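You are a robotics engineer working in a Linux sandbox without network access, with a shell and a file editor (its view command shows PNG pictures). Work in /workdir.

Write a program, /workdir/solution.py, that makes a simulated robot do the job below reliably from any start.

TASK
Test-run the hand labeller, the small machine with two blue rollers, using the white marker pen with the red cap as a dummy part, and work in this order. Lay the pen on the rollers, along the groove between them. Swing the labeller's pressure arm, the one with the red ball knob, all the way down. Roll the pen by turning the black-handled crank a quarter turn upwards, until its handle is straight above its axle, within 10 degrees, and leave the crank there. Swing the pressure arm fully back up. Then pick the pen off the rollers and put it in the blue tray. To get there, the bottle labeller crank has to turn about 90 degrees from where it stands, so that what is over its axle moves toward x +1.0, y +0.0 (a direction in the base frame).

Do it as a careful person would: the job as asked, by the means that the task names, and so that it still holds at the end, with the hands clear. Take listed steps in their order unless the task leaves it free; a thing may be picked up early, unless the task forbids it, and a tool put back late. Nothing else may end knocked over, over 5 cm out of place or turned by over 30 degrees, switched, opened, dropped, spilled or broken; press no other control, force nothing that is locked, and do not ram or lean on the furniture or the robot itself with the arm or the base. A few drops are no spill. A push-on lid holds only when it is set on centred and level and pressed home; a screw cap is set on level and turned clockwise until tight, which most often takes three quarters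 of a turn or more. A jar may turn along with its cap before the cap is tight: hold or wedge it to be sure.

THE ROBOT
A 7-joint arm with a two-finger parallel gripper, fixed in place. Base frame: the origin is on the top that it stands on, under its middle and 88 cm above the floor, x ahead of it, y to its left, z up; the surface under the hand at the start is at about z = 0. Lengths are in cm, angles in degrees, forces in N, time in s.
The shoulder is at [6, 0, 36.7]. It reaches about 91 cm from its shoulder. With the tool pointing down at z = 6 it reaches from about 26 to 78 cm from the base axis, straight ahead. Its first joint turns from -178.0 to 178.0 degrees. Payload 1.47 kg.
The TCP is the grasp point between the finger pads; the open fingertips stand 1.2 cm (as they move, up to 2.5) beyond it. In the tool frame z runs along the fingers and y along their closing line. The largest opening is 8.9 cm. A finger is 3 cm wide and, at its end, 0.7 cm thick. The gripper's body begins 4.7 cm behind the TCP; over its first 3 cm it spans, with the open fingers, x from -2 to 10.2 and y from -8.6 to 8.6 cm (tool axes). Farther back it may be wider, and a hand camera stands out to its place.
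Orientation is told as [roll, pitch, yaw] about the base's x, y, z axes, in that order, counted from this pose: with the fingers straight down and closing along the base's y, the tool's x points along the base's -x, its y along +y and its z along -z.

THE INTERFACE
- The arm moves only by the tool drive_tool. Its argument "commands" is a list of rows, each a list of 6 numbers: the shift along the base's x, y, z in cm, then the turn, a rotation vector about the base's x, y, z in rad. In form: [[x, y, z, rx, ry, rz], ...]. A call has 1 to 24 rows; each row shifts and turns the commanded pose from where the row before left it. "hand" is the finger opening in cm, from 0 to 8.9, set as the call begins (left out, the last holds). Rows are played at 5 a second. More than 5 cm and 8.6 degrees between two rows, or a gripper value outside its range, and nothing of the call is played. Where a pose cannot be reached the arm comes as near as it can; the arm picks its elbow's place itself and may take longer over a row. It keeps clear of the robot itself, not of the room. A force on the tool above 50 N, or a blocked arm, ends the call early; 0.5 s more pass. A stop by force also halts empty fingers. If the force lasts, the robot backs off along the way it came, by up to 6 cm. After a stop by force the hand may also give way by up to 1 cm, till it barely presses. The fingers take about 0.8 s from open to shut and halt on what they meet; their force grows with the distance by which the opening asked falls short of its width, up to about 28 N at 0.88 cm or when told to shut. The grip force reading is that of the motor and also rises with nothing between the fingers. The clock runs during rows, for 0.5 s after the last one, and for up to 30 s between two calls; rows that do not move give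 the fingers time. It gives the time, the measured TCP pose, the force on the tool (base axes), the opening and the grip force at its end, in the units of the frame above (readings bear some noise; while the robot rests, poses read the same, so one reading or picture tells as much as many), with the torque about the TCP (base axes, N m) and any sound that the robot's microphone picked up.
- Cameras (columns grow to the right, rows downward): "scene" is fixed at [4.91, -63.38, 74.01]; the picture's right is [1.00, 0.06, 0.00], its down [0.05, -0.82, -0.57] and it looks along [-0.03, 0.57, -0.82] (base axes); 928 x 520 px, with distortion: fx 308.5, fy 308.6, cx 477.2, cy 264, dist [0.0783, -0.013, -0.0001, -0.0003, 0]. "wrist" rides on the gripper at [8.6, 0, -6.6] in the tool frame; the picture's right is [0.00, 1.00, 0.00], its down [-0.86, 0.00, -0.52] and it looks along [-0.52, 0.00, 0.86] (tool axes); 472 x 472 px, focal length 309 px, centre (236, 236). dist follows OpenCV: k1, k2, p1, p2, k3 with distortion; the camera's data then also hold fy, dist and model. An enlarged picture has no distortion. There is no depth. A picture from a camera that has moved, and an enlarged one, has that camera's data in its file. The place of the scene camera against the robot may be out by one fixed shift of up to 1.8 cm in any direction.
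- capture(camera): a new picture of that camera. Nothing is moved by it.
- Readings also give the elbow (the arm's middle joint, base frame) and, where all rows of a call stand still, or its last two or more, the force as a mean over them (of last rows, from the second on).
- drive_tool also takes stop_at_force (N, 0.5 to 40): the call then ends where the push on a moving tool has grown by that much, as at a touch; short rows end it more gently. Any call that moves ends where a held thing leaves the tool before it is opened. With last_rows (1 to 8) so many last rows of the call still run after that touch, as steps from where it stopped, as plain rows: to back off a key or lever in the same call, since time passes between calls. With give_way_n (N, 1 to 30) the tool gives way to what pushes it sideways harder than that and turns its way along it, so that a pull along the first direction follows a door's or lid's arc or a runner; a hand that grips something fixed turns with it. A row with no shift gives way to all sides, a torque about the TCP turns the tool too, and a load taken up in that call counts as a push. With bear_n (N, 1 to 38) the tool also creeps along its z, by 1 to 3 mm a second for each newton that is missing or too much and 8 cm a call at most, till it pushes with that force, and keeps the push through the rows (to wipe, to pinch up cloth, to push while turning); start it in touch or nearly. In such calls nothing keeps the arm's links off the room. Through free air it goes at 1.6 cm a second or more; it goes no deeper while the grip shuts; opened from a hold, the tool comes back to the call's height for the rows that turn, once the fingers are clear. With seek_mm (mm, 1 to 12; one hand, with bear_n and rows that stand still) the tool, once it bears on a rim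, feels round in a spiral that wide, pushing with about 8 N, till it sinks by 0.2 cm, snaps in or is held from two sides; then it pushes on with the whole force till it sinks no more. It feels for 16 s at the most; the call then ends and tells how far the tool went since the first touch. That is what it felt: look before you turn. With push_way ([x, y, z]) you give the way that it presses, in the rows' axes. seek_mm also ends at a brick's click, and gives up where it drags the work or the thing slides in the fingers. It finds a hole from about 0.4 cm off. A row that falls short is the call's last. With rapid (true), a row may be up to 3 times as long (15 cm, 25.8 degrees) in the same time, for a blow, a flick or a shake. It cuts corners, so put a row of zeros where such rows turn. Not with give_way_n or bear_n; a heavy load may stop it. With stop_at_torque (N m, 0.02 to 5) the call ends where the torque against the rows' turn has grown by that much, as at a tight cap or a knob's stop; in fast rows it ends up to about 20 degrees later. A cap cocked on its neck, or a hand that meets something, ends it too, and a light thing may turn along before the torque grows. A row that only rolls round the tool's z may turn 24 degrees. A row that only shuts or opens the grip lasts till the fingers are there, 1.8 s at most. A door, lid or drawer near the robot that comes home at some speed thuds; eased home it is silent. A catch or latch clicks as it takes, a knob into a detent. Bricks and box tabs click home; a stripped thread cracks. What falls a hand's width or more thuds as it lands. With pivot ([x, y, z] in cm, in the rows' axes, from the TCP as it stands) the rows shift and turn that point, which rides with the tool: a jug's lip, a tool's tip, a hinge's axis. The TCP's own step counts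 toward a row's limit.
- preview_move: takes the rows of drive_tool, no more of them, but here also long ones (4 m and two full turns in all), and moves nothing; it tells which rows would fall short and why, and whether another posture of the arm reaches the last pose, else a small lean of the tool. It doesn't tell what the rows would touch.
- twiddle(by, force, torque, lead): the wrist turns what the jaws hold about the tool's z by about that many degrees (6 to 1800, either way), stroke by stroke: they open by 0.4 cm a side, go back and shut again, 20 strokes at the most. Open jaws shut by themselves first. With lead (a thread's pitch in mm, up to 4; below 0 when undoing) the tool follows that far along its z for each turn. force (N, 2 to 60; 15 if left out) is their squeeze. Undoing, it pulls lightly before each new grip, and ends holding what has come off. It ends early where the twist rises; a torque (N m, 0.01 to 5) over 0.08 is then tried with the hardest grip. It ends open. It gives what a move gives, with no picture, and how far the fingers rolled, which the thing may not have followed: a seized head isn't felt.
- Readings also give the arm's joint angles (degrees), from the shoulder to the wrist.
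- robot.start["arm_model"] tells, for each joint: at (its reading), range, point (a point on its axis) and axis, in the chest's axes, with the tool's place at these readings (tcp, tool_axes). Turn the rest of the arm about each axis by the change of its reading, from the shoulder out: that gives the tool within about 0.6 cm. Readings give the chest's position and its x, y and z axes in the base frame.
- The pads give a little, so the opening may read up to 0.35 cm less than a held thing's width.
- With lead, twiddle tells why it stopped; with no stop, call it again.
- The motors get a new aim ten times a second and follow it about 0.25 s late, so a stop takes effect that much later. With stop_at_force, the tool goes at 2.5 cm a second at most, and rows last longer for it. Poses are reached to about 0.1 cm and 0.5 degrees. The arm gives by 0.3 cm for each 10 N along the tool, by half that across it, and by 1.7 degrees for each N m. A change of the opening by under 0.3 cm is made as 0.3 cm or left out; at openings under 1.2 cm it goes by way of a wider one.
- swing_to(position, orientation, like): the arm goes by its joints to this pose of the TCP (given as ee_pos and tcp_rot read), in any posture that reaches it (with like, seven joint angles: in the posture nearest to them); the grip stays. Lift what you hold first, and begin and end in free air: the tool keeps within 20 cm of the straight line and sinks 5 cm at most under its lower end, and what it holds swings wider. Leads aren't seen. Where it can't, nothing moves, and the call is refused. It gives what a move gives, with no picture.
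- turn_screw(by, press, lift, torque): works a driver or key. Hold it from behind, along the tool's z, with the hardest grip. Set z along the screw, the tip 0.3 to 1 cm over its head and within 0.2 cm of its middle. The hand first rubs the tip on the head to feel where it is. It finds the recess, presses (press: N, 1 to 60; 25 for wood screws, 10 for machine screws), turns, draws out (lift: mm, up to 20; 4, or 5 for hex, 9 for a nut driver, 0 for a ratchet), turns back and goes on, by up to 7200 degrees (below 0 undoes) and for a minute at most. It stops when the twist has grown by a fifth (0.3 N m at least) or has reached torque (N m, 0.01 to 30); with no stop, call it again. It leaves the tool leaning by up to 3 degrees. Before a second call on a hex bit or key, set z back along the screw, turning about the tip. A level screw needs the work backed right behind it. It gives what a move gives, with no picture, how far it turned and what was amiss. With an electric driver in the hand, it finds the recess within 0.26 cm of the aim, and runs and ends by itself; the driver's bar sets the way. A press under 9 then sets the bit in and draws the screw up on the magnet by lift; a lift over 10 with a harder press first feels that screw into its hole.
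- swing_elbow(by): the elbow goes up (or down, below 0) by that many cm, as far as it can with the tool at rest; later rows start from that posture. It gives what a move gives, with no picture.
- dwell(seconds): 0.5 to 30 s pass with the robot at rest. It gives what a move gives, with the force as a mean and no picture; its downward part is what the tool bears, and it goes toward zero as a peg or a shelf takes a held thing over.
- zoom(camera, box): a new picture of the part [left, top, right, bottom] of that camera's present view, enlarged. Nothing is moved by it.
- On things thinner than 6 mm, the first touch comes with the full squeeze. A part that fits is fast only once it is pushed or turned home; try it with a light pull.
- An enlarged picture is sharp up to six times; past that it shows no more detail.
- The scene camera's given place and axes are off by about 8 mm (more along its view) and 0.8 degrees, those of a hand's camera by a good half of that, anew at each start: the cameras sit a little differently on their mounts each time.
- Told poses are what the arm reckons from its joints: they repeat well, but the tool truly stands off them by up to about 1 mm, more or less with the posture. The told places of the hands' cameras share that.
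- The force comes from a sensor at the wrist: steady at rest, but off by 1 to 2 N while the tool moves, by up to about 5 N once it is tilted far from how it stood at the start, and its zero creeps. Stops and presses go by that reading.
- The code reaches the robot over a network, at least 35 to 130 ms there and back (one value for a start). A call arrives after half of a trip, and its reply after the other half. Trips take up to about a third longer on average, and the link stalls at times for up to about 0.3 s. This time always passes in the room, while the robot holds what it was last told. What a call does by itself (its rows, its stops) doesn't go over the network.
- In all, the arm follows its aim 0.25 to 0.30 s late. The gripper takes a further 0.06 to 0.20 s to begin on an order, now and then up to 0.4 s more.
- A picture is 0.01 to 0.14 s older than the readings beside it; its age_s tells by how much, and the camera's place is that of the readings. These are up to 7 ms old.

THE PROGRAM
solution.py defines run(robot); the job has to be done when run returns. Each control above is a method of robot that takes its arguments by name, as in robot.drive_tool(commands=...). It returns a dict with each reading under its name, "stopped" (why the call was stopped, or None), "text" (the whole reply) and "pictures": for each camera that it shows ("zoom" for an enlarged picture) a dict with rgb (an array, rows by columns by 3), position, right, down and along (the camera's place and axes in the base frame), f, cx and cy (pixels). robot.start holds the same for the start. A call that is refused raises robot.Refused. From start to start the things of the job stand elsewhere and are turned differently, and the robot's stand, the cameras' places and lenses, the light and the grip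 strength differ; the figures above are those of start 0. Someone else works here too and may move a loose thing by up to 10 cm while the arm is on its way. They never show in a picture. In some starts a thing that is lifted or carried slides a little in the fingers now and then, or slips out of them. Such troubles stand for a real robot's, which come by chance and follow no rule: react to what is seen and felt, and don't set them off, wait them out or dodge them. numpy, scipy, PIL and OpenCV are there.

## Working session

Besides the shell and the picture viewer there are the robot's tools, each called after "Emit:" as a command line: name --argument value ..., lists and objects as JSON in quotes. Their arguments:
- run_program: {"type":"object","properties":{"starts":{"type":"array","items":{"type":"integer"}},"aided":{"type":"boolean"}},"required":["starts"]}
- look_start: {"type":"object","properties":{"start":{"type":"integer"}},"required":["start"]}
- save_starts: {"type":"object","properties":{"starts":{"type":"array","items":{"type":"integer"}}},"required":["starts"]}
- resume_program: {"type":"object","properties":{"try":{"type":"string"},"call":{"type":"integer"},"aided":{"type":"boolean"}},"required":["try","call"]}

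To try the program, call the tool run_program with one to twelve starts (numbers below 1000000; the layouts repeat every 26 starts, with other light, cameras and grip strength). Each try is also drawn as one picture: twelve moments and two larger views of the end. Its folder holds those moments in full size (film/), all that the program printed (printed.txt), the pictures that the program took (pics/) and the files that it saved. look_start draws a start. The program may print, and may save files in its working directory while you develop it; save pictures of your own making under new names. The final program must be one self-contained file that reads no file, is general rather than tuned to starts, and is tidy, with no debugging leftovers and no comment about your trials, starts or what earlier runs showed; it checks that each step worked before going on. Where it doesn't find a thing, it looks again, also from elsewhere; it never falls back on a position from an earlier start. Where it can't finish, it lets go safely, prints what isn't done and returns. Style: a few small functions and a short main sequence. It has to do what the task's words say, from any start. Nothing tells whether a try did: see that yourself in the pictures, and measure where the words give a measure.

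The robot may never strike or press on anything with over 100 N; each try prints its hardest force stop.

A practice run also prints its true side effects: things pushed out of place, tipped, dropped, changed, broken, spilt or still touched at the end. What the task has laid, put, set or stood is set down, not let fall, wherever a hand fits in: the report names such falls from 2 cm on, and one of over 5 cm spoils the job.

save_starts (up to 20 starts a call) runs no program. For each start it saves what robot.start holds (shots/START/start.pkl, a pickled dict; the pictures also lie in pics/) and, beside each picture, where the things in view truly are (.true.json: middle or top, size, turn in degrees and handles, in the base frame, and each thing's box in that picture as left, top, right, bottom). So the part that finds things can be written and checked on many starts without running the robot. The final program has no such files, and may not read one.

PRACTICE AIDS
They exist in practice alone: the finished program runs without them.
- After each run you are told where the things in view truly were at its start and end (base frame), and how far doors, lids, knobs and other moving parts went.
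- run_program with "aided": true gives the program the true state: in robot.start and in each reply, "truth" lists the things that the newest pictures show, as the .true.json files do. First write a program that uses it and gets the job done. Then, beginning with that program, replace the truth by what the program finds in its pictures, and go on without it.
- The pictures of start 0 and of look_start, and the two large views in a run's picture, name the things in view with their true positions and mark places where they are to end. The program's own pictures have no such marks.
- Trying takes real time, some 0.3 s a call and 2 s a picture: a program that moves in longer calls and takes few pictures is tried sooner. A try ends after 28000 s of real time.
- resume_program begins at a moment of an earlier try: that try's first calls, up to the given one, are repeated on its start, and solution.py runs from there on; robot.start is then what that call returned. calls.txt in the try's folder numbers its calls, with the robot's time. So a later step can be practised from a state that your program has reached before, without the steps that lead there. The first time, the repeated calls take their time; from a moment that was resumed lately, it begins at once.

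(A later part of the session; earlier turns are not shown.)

Emit:
run_program --starts '[2,8,19,24]'

```text
start 2: the program ran to its end; ended at 207 s after 117 calls; force stops 0; side effects: none; picture: runs/058_start2/film.png
truly, at the start (base frame, cm): marker pen middle [46.1, 43.9, 0.9], turned -25.0 degrees; bottle labeller rollers top [40.0, 57.0, 6.7], turned 0.0 degrees; bottle labeller pressure arm middle [40.0, 64.2, 20.6], turned to -0.0 degrees (shut 0.0, open 85.0); bottle labeller crank middle [43.8, 54.0, 6.0], turned to 90.0 degrees (shut 0.0, open 360.0); catch tray middle [85.0, -3.4, 2.5], turned -22.0 degrees; vial crimper lever middle [17.4, 52.8, 30.0], turned to -0.0 degrees (shut 0.0, open 70.0); vial crimper ram middle [11.0, 54.5, 16.6], slid to -0.0 (shut 0.0, open 4.5); bottle cap middle [21.0, 20.0, 9.3], turned -115.0 degrees; bottle cap middle [30.0, 28.0, 9.3], turned 29.0 degrees; uncrimped vial middle [4.8, 27.3, 3.2], turned -69.0 degrees; desiccant canister middle [16.5, 35.8, 1.0], turned -17.0 degrees; desiccant canister middle [20.9, 36.1, 1.0], turned -72.0 degrees; uncrimped vial middle [-0.9, 27.3, 3.2], turned -138.0 degrees; pill bottle middle [21.0, 20.0, 4.9], turned -115.0 degrees; uncrimped vial middle [4.6, 20.7, 3.2], turned -76.0 degrees; pill bottle middle [30.0, 28.0, 4.9], turned 29.0 degrees
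truly, at the end (base frame, cm): marker pen middle [85.3, -2.5, 1.2], turned 108.0 degrees; bottle labeller rollers top [40.0, 57.0, 6.7], turned 0.0 degrees; bottle labeller crank middle [43.8, 54.9, 6.9], turned to 179.8 degrees (shut 0.0, open 360.0); catch tray middle [85.0, -3.4, 2.5], turned -22.0 degrees; record pad middle [99.0, 22.5, 0.5], turned 3.0 degrees
truly, parts that move: bottle labeller pressure arm turns from 0 (shut) to 85 (open) degrees: -0 at the start, -0 to 85 on the way, 0 at the end; bottle labeller crank turns from 0 (shut) to 360 (open) degrees: 90 at the start, 90 to 180.5 on the way, 179.8 at the end; vial crimper lever turns from 0 (shut) to 70 (open) degrees: -0 at the start, -0 to -0 on the way, -0 at the end; vial crimper ram slides from 0 (shut) to 45 (open) mm: -0 at the start, -0 to -0 on the way, -0 at the end; bottle labeller idle roller turns from 0 (shut) to 360 (open) degrees: 0 at the start, -255.9 to 0 on the way, -188.3 at the end; syrup filler stroke dial turns from 0 (shut) to 180 (open) degrees: 90 at the start, 90 to 90 on the way, 90 at the end; syrup filler lever turns from 0 (shut) to 60 (open) degrees: -0 at the start, -0 to -0 on the way, -0 at the end
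1]
touch [0.02 0.05 7.78] 7.2 [-0.2 -0.4  1.1] [-0.03  0.   -0.01]
fit pen [40.11 56.9   6.74] [-1.     0.003  0.02 ] 0.76
Done: lay the pen on the rollers
lever 0.5 0.79
knob grip 2.56 [-0.9  0.6  0. ] 28.1 [41.6, 48.6, 33.9, 77.6, -61.1, 36.9, 57.1]
knob 2.5 78.1 2.56 [ 0.4  2.4 14.8]
knob 5.0 80.6 2.56 [-0.8  2.3 14.8]
knob 7.5 83.7 2.56 [-3.2  2.8 15.5]
knob 10.0 85.6 2.56 [-3.2  2.5 16.9]
knob end 85.6 2.56 [-1.8  2.8 22.6] [42.0, 30.6, 11.5, 111.6, -78.5, 8.4, 153.3]
lever 86.0 0.83
Done: swing the pressure arm down
crank [-3. -2. -1.  0.] 0.54
crank grip 2.56 [ 0.   0.  -0.1]
crank lag 90.0 3.998734112332002 2.59 [-3.  -0.2 -0.7]
crank lag 93.998734112332 0.543273933850682 2.59 [-3.  -0.4 -1.1]
crank [89. 90.] 0.39
Done: turn the crank
lever 86.0 0.85
knob grip 2.56 [1.  1.2 0.9] 27.6 [43.2, 30.5, 11.0, 111.8, -71.7, 9.4, 143.7]
knob 2.5 3.1 2.52 [-14.3  -0.7   1.3]
knob 5.0 0.9 2.52 [-14.2  -0.7   2.3]
knob 7.5 -1.9 2.52 [-14.1  -0.6   2.5]
knob end -2.6 2.52 [-26.6   2.9   6.1] [45.0, 49.5, 29.9, 74.9, -58.1, 37.1, 56.0]
lever 0.5 0.79
Done: swing the pressure arm up
tray scores []
tray scores [0.62, 0.78]
tray scores [1.0]
tray [85.2 -3.4  0. ] 160
fit pen [40.28 57.97  7.71] [-0.997 -0.066 -0.048] 0.38
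fit pen [40.4  58.19  7.65] [ 0.995 -0.067  0.08 ] 0.59
fit pen [40.02 57.    6.44] [-0.999  0.002  0.045] 0.71
stroke
fit pen [40.22 57.91  7.64] [-0.996 -0.072 -0.046] 0.4
fit pen [40.38 58.19  7.66] [ 0.995 -0.068  0.067] 0.57
fit pen [40.   57.    6.48] [-0.999  0.004  0.042] 0.71
stroke
fit pen [40.35 57.81  7.51] [-0.987  0.159 -0.017] 0.45
fit pen [40.4  57.37  7.81] [0.995 0.055 0.083] 0.66
fit pen [40.05 57.07  6.5 ] [-0.999  0.014  0.041] 0.71
stroke
fit pen [40.3  56.96  7.38] [-0.998  0.035 -0.055] 0.67
fit pen [40.39 57.59  7.9 ] [0.991 0.012 0.135] 0.64
fit pen [39.98 57.07  6.57] [-0.999  0.019  0.05 ] 0.72
stroke
fit pen [40.12 60.37  7.74] [-1.     0.004  0.006] 0.82
ledge [2.58 1.49 7.75] [-0.2  0.1  0.2]
closed 1.51 [2.6 0.3 4.5]
tray plan -70 16 3 0
tray scores [0.79]
tray seen [array([ 0.4, -0.2,  0. ])]
fit pen [82.81 -2.04 16.62] [-0.321  0.946  0.057] 0.92
in hand [-0.2   0.13  3.09] [-0.998  0.003 -0.067]
tray plan -70 16 1.5 0
   stop: stopped in row 11: the force on the tool changed by as much as was asked; the commanded pose now lies on the row's line, as far along as the tool got [83.22 -3.17  4.41] [-0.1 -1.1  2.8]
tray touch [ 0.14 -0.09  0.23] [-0.1 -1.1  2.8]
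pen scores [(1.49, 0.87)]
Done: put the pen in the tray

start 8: the program ran to its end; ended at 196 s after 116 calls; force stops 0; side effects: none; picture: runs/058_start8/film.png
truly, at the start (base frame, cm): marker pen middle [62.4, 14.0, 0.9], turned -48.0 degrees; bottle labeller rollers top [82.7, 2.1, 6.7], turned -135.0 degrees; bottle labeller pressure arm middle [87.8, -3.0, 20.6], turned to -0.0 degrees (shut 0.0, open 85.0); bottle labeller crank middle [77.9, 1.6, 6.0], turned to 90.0 degrees (shut 0.0, open 360.0); catch tray middle [32.0, 16.1, 2.5], turned -68.0 degrees; pill bottle middle [57.3, 29.0, 4.9], turned -85.0 degrees
truly, at the end (base frame, cm): marker pen middle [31.6, 16.0, 1.2], turned 102.0 degrees; bottle labeller rollers top [82.7, 2.1, 6.7], turned -135.0 degrees; bottle labeller pressure arm middle [87.8, -3.0, 20.6], turned to 0.0 degrees (shut 0.0, open 85.0); bottle labeller crank middle [78.6, 1.0, 6.9], turned to 179.7 degrees (shut 0.0, open 360.0); catch tray middle [32.0, 16.1, 2.5], turned -68.0 degrees; pill bottle middle [57.3, 29.0, 4.9], turned -85.0 degrees; record pad middle [16.6, -15.2, 0.5], turned -132.0 degrees; bottle cap middle [69.3, 29.7, 9.3], turned -106.0 degrees; sample dish middle [31.8, -21.9, 0.7], turned -135.0 degrees; pill bottle middle [69.3, 29.7, 4.9], turned -106.0 degrees
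truly, parts that move: bottle labeller pressure arm turns from 0 (shut) to 85 (open) degrees: -0 at the start, -0 to 85 on the way, 0 at the end; bottle labeller crank turns from 0 (shut) to 360 (open) degrees: 90 at the start, 90 to 181.4 on the way, 179.7 at the end; bottle labeller idle roller turns from 0 (shut) to 360 (open) degrees: 0 at the start, -213.5 to 0.1 on the way, -101.6 at the end; vial crimper lever turns from 0 (shut) to 70 (open) degrees: -0 at the start, -0 to -0 on the way, -0 at the end; vial crimper ram slides from 0 (shut) to 45 (open) mm: -0 at the start, -0 to -0 on the way, -0 at the end; syrup filler stroke dial turns from 0 (shut) to 180 (open) degrees: 90 at the start, 90 to 90 on the way, 90 at the end
s on the row's line, as far along as the tool got [82.38  1.66  9.99] [ 0.5 -0.6  1.1]
touch [ 0.03 -0.03  7.94] 7.15 [ 0.5 -0.6  1.1] [0.06 0.07 0.04]
fit pen [82.75  1.98  7.21] [0.71  0.701 0.069] 0.94
Done: lay the pen on the rollers
lever 0.0 0.79
knob grip 2.55 [ 0.2 -0.6  0.9] 23.5 [19.2, 71.2, -50.7, 52.9, 77.6, 33.3, -38.8]
knob 2.5 76.5 2.55 [ 0.8 -3.3 17.9]
knob 5.0 79.6 2.55 [-1.4 -5.1 17.8]
knob 7.5 82.3 2.55 [-0.5 -3.2 16.8]
knob 10.0 84.8 2.55 [-2.2 -4.5 17.6]
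knob end 85.2 2.55 [-1.  -4.1 21.5] [39.7, 57.4, -40.7, 86.4, 98.7, 12.8, -137.1]
lever 85.5 0.85
Done: swing the pressure arm down
crank [-1.  0.  1.] 0.51
crank grip 2.55 [-0.2 -0.6  1.5]
crank lag 90.0 5.518218323720461 2.64 [-2.4 -1.1  0.4]
crank lag 95.51821832372046 -0.3054169268818591 2.64 [-2.1 -0.4  0.6]
crank [77. 78. 79. 80. 90. 91. 92.] 0.37
crank grip 2.67 [ 1.9 -2.6  5.1]
crank lag 90.0 4.9004179795231355 2.61 [ 0.3 -0.7  1.5]
crank lag 94.90041797952314 1.093245987913116 2.64 [-1.1 -1.1  0.8]
crank [76. 77. 78. 89. 90. 91.] 0.37
crank grip 2.67 [ 1.9 -2.1  2.6]
crank lag 90.0 2.3576070301194987 2.61 [ 0.4 -0.7  1.2]
crank lag 92.3576070301195 1.1592642989631492 2.64 [-1.1 -0.9  0.9]
crank [76. 77. 79. 89. 90. 91.] 0.35
Done: turn the crank
lever 85.0 0.82
knob grip 2.55 [-0.8 -1.2  1.1] 23.5 [43.1, 60.2, -47.2, 86.6, 97.6, 18.1, -127.7]
knob 2.5 4.3 2.52 [-14.1  -2.    1.7]
knob 5.0 1.8 2.52 [-13.9  -1.6   1.7]
knob 7.5 -0.8 2.52 [-13.9  -1.9   2.7]
knob 10.0 -2.8 2.52 [-15.1  -2.7   3.5]
knob end -3.5 2.52 [-23.8  -6.2   6.5] [16.4, 75.1, -53.4, 45.8, 78.4, 36.4, -35.8]
lever 0.0 0.79
Done: swing the pressure arm up
tray scores [0.68]
tray scores [0.95, 0.72]
tray scores [1.0]
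tray [31.9 16.   0. ] 110
fit pen [83.8   0.96  7.74] [0.706 0.707 0.037] 0.76
fit pen [83.35  0.58  7.93] [-0.709 -0.705 -0.018] 0.44
fit pen [82.72  1.96  6.91] [0.704 0.709 0.036] 1.0
stroke
fit pen [85.23 -0.28  8.06] [0.699 0.713 0.049] 0.99
ledge [ 2.53 -0.46  7.72] [ 0.6 -0.1  0.8]
closed 1.68 [ 1.1 -0.2  0.9]
tray plan 70 0 0 0
tray scores [0.69]
tray seen [array([0. , 0.3, 0. ])]
fit pen [31.83 15.97 17.19] [-0.2    0.979 -0.03 ] 0.79
in hand [-0.69 -0.01  2.21] [0.933 0.002 0.359]
tray plan 70 0 0 0
   stop: stopped in row 8: the force on the tool changed by as much as was asked; the commanded pose now lies on the row's line, as far along as the tool got [31.96 15.95  3.69] [0.2 0.3 0.8]
tray touch [-0.01  0.05  0.21] [0.2 0.3 0.8]
pen scores [(1.49, 0.87)]
Done: put the pen in the tray

start 19: the program ran to its end; ended at 75 s after 43 calls; force stops 0; side effects: none; picture: runs/058_start19/film.png
truly, at the start (base frame, cm): marker pen middle [55.8, -4.1, 0.9], turned 111.0 degrees; bottle labeller rollers top [68.6, 12.0, 6.7], turned -45.0 degrees; bottle labeller pressure arm middle [73.7, 17.1, 20.6], turned to -0.0 degrees (shut 0.0, open 85.0); bottle labeller crank middle [69.1, 7.3, 6.0], turned to 90.0 degrees (shut 0.0, open 360.0); catch tray middle [45.5, -48.4, 2.5], turned -104.0 degrees; pill bottle middle [41.7, -13.4, 4.9], turned 5.0 degrees; bottle cap middle [41.0, -1.4, 9.3], turned -16.0 degrees; bottle cap middle [29.0, -0.7, 9.3], turned -160.0 degrees
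truly, at the end (base frame, cm): marker pen middle [67.4, 11.5, 1.7], turned 149.0 degrees; bottle labeller rollers top [68.6, 12.0, 6.7], turned -45.0 degrees; bottle labeller pressure arm middle [73.7, 17.1, 20.6], turned to -0.0 degrees (shut 0.0, open 85.0); bottle labeller crank middle [69.1, 7.3, 6.0], turned to 90.0 degrees (shut 0.0, open 360.0); catch tray middle [45.5, -48.4, 2.5], turned -104.0 degrees
truly, parts that move: bottle labeller pressure arm turns from 0 (shut) to 85 (open) degrees: -0 at the start, -0 to -0 on the way, -0 at the end; bottle labeller crank turns from 0 (shut) to 360 (open) degrees: 90 at the start, 90 to 90 on the way, 90 at the end; bottle labeller idle roller turns from 0 (shut) to 360 (open) degrees: 0 at the start, 0 to 0 on the way, 0 at the end; vial crimper lever turns from 0 (shut) to 70 (open) degrees: -0 at the start, -0 to -0 on the way, -0 at the end; vial crimper ram slides from 0 (shut) to 45 (open) mm: -0 at the start, -0 to -0 on the way, -0 at the end; syrup filler stroke dial turns from 0 (shut) to 180 (open) degrees: 90 at the start, 90 to 90 on the way, 90 at the end
labeller scores [0.67]
labeller scores [0.56, 1.33]
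view [-25.3, 16.2, 28.4, 113.5, 4.7, 42.1, 130.5] [18.51, -3.08, 63.5]
fit labeller [68.2  12.46  0.  ] 44.8 [ 0.02  0.03  0.01  0.08 -0.08 -0.18 -0.07 -0.08] 0.99
view [-27.7, 16.7, 38.2, 115.9, -17.8, 32.8, 64.5] [18.39, -2.89, 63.58]
fit labeller [68.56 12.02  0.  ] 44.63 [ 0.    0.05 -0.46  0.06 -0.22 -0.12 -0.22 -0.03] 0.99
view [-77.9, 44.5, 75.8, 129.7, -26.6, 16.5, -39.5] [15.47, -19.89, 56.71]
fit labeller [68.59 12.14  0.  ] 44.9 [ 0.02  0.06 -0.62  0.32 -0.35  0.17 -0.06 -0.24] 0.97
pen scores [(1.5, 0.87)]
pen scores [(1.5, 0.87)]
fit pen [55.75 -4.11  0.83] [-0.358  0.934  0.004] 0.99
plan [((False, 0, 0), 0), ((False, 0, 1.5), 3)]
fit pen [55.71 -4.12  0.9 ] [-0.354  0.935  0.014] 0.84
fit pen [55.73 -4.13  0.89] [-0.358  0.934 -0.003] 0.74
grasp [-0.08 -0.03  0.03] 1.67 [ 0.2  0.1 -0.2]
   stop: stopped in row 4: the held thing left the tool; the commanded pose is now the measured one [66.13  9.6  12.58] [0.7 0.2 0.2]
fit pen [67.25 10.85  6.79] [-0.889  0.459 -0.004] 0.58
pen scores []
pen scores [(1.44, 0.8700000000000002), (1.16, 7.900000000000002)]
pen scores []
pen scores [(1.45, 0.87), (1.16, 7.900000000000002)]
pen scores []
pen scores [(1.45, 0.87), (1.14, 7.900000000000002)]
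pen scores []
pen scores [(1.45, 0.87), (1.16, 7.900000000000002)]
pen scores []
pen scores [(1.43, 0.87), (1.17, 7.9)]
solution.py:243: RuntimeWarning: overflow encountered in square
  return np.exp(-(cv2.distanceTransform(1 - mask, cv2.DIST_L2, 3) / pixels) ** 2)
pen scores []
pen scores [(1.44, 0.8700000000000002), (1.14, 7.900000000000002)]
   stop: time: 69.6
ee_pos: [29.2, -26.34, 45.02]
tcp_rot: [0.2, -0.2, -23.3]
ft_force: [-0.2, 0.4, 0.4]
wrist_torque: [-0.04, 0.0, 0.0]
finger_gap: 2.68
finger_force: 0.0
joint angles: [-175.2, 34.3, 141.6, 119.6, -20.2, 88.5, 175.4]
elbow: [-6.8, -4.29, 63.19]
out of reach, approached as far as the arm can [ 29.2  -26.34  45.02] [-0.2  0.4  0.4]
Stopped, as a pose is out of reach. Not done: lay the pen on the rollers; swing the pressure arm down; turn the crank; swing the pressure arm up; put the pen in the tray

start 24: the program ran to its end; ended at 178 s after 98 calls; force stops 0; side effects: none; picture: runs/058_start24/film.png
truly, at the start (base frame, cm): marker pen middle [40.1, 56.5, 0.9], turned -172.0 degrees; bottle labeller rollers top [57.0, 60.0, 6.7], turned -90.0 degrees; bottle labeller pressure arm middle [64.2, 60.0, 20.6], turned to -0.0 degrees (shut 0.0, open 85.0); bottle labeller crank middle [54.0, 56.2, 6.0], turned to 90.0 degrees (shut 0.0, open 360.0); catch tray middle [4.7, 34.7, 2.5], turned 47.0 degrees; syrup filler lever middle [67.9, 17.1, 26.6], turned to -0.0 degrees (shut 0.0, open 60.0); thickness gauge plunger middle [56.3, 1.0, 24.4], slid to 4.99 (shut 0.0, open 5.0); thickness gauge data key middle [54.2, 1.0, 15.3], slid to -0.0 (shut 0.0, open 0.3)
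truly, at the end (base frame, cm): marker pen middle [4.4, 34.5, 1.4], turned -128.0 degrees; bottle labeller rollers top [57.0, 60.0, 6.7], turned -90.0 degrees; bottle labeller pressure arm middle [64.2, 60.0, 20.6], turned to 0.0 degrees (shut 0.0, open 85.0); bottle labeller crank middle [54.9, 56.2, 6.9], turned to 180.7 degrees (shut 0.0, open 360.0); catch tray middle [4.7, 34.7, 2.5], turned 47.0 degrees; pill bottle middle [20.0, 61.0, 4.9], turned -40.0 degrees; record pad middle [22.5, 1.0, 0.5], turned -87.0 degrees
truly, parts that move: bottle labeller pressure arm turns from 0 (shut) to 85 (open) degrees: -0 at the start, -0 to 85 on the way, 0 at the end; bottle labeller crank turns from 0 (shut) to 360 (open) degrees: 90 at the start, 90 to 180.7 on the way, 180.7 at the end; syrup filler lever turns from 0 (shut) to 60 (open) degrees: -0 at the start, -0 to -0 on the way, -0 at the end; thickness gauge plunger slides from 0 (shut) to 50 (open) mm: 49.9 at the start, 49.9 to 49.9 on the way, 49.9 at the end; thickness gauge data key slides from 0 (shut) to 3 (open) mm: -0 at the start, -0 to -0 on the way, -0 at the end; bottle labeller idle roller turns from 0 (shut) to 360 (open) degrees: 0 at the start, -235.8 to 0.6 on the way, -141.4 at the end; syrup filler stroke dial turns from 0 (shut) to 180 (open) degrees: 90 at the start, 90 to 90 on the way, 90 at the end; vial crimper lever turns from 0 (shut) to 70 (open) degrees: -0 at the start, -0 to -0 on the way, -0 at the end
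.011] 0.83
grasp [-0.03 -0.04  0.02] 1.67 [0.1 0.1 0.3]
fit pen [56.88 59.96 10.05] [-0.    -0.999  0.05 ] 0.89
in hand [-0.2  -0.06  2.35] [-0.859 -0.004 -0.513]
held [-0.13  0.08 10.05] [-0.009 -0.999  0.05 ]
   stop: stopped in row 8: the force on the tool changed by as much as was asked; the commanded pose now lies on the row's line, as far along as the tool got [56.97 58.87 10.01] [-0.6  0.1  1.1]
touch [0.   0.03 7.89] 7.12 [-0.6  0.1  1.1] [-0.03  0.01  0.  ]
fit pen [56.86 60.21  6.83] [-0.001  0.998 -0.067] 0.47
fit pen [56.87 59.93  6.89] [ 0.004 -0.999  0.037] 0.76
Done: lay the pen on the rollers
lever 0.5 0.74
knob grip 2.55 [ 2.2 -2.4  0.4] 28.3 [38.6, 63.7, 7.3, 59.5, -17.6, 2.4, 10.2]
knob 2.5 78.9 2.55 [ 2.9 -2.8 11.6]
knob 5.0 81.5 2.55 [ 2.7 -3.3 11.4]
knob 7.5 84.0 2.55 [ 2.  -2.5 12.3]
knob end 85.0 2.55 [ 0.9 -4.8 15.2] [76.8, 59.7, -40.9, 91.4, -31.3, -24.6, -10.1]
lever 85.5 0.73
Done: swing the pressure arm down
crank [-2. -1.  0.] 0.52
crank grip 2.55 [0.1 0.2 0.3]
crank lag 90.0 4.7019117479934165 2.6 [-3.1  0.  -0.6]
crank lag 94.70191174799342 0.5044163498063869 2.6 [-2.1  0.1 -0.7]
crank [88. 89. 90. 91.] 0.41
Done: turn the crank
lever 85.5 0.73
knob grip 2.55 [0.6 0.  2.9] 27.5 [80.3, 65.3, -53.5, 84.8, -51.1, -27.6, 22.2]
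knob 2.5 3.9 2.53 [-12.7  -2.4   1.3]
knob 5.0 1.4 2.53 [-12.4  -2.2   2.2]
knob 7.5 -1.1 2.53 [-12.1  -1.9   2.7]
knob 10.0 -2.7 2.53 [-19.4  -6.1   4.9]
knob end -3.5 2.53 [-27.7  -9.7   7. ] [32.6, 69.6, 19.8, 50.5, -39.1, 8.6, 20.6]
lever 0.0 0.78
Done: swing the pressure arm up
tray scores [0.69]
tray scores [0.94]
tray scores [1.0]
tray [ 4.6 34.6  0. ] 50
fit pen [58.36 60.44  7.84] [-0.015  1.    -0.005] 0.45
fit pen [58.35 59.84  7.9 ] [ 0.014 -1.     0.006] 0.56
fit pen [56.98 60.16  6.75] [ 0.005  0.998 -0.065] 0.47
fit pen [56.95 59.88  6.87] [ 0.004 -1.     0.027] 0.72
stroke
fit pen [60.38 60.18  7.73] [ 0.011  0.999 -0.04 ] 0.53
ledge [ 2.59 -0.44  7.71] [-0.1  0.   0.3]
closed 1.67 [ 0.4 -0.5  2.5]
tray plan -40 0 0 0
tray scores [0.64]
tray seen [array([0.8, 0.5, 0. ])]
fit pen [ 4.72 34.72 16.65] [0.614 0.79  0.005] 0.41
in hand [-0.75  0.    2.64] [0.861 0.004 0.509]
tray plan -40 0 0 0
   stop: stopped in row 9: the force on the tool changed by as much as was asked; the commanded pose now lies on the row's line, as far along as the tool got [ 4.27 34.14  3.79] [0.1 0.1 0.7]
tray touch [ 0.1   0.06 -0.04] [0.1 0.1 0.7]
pen scores [(1.5, 0.8699999999999998)]
Done: put the pen in the tray
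```

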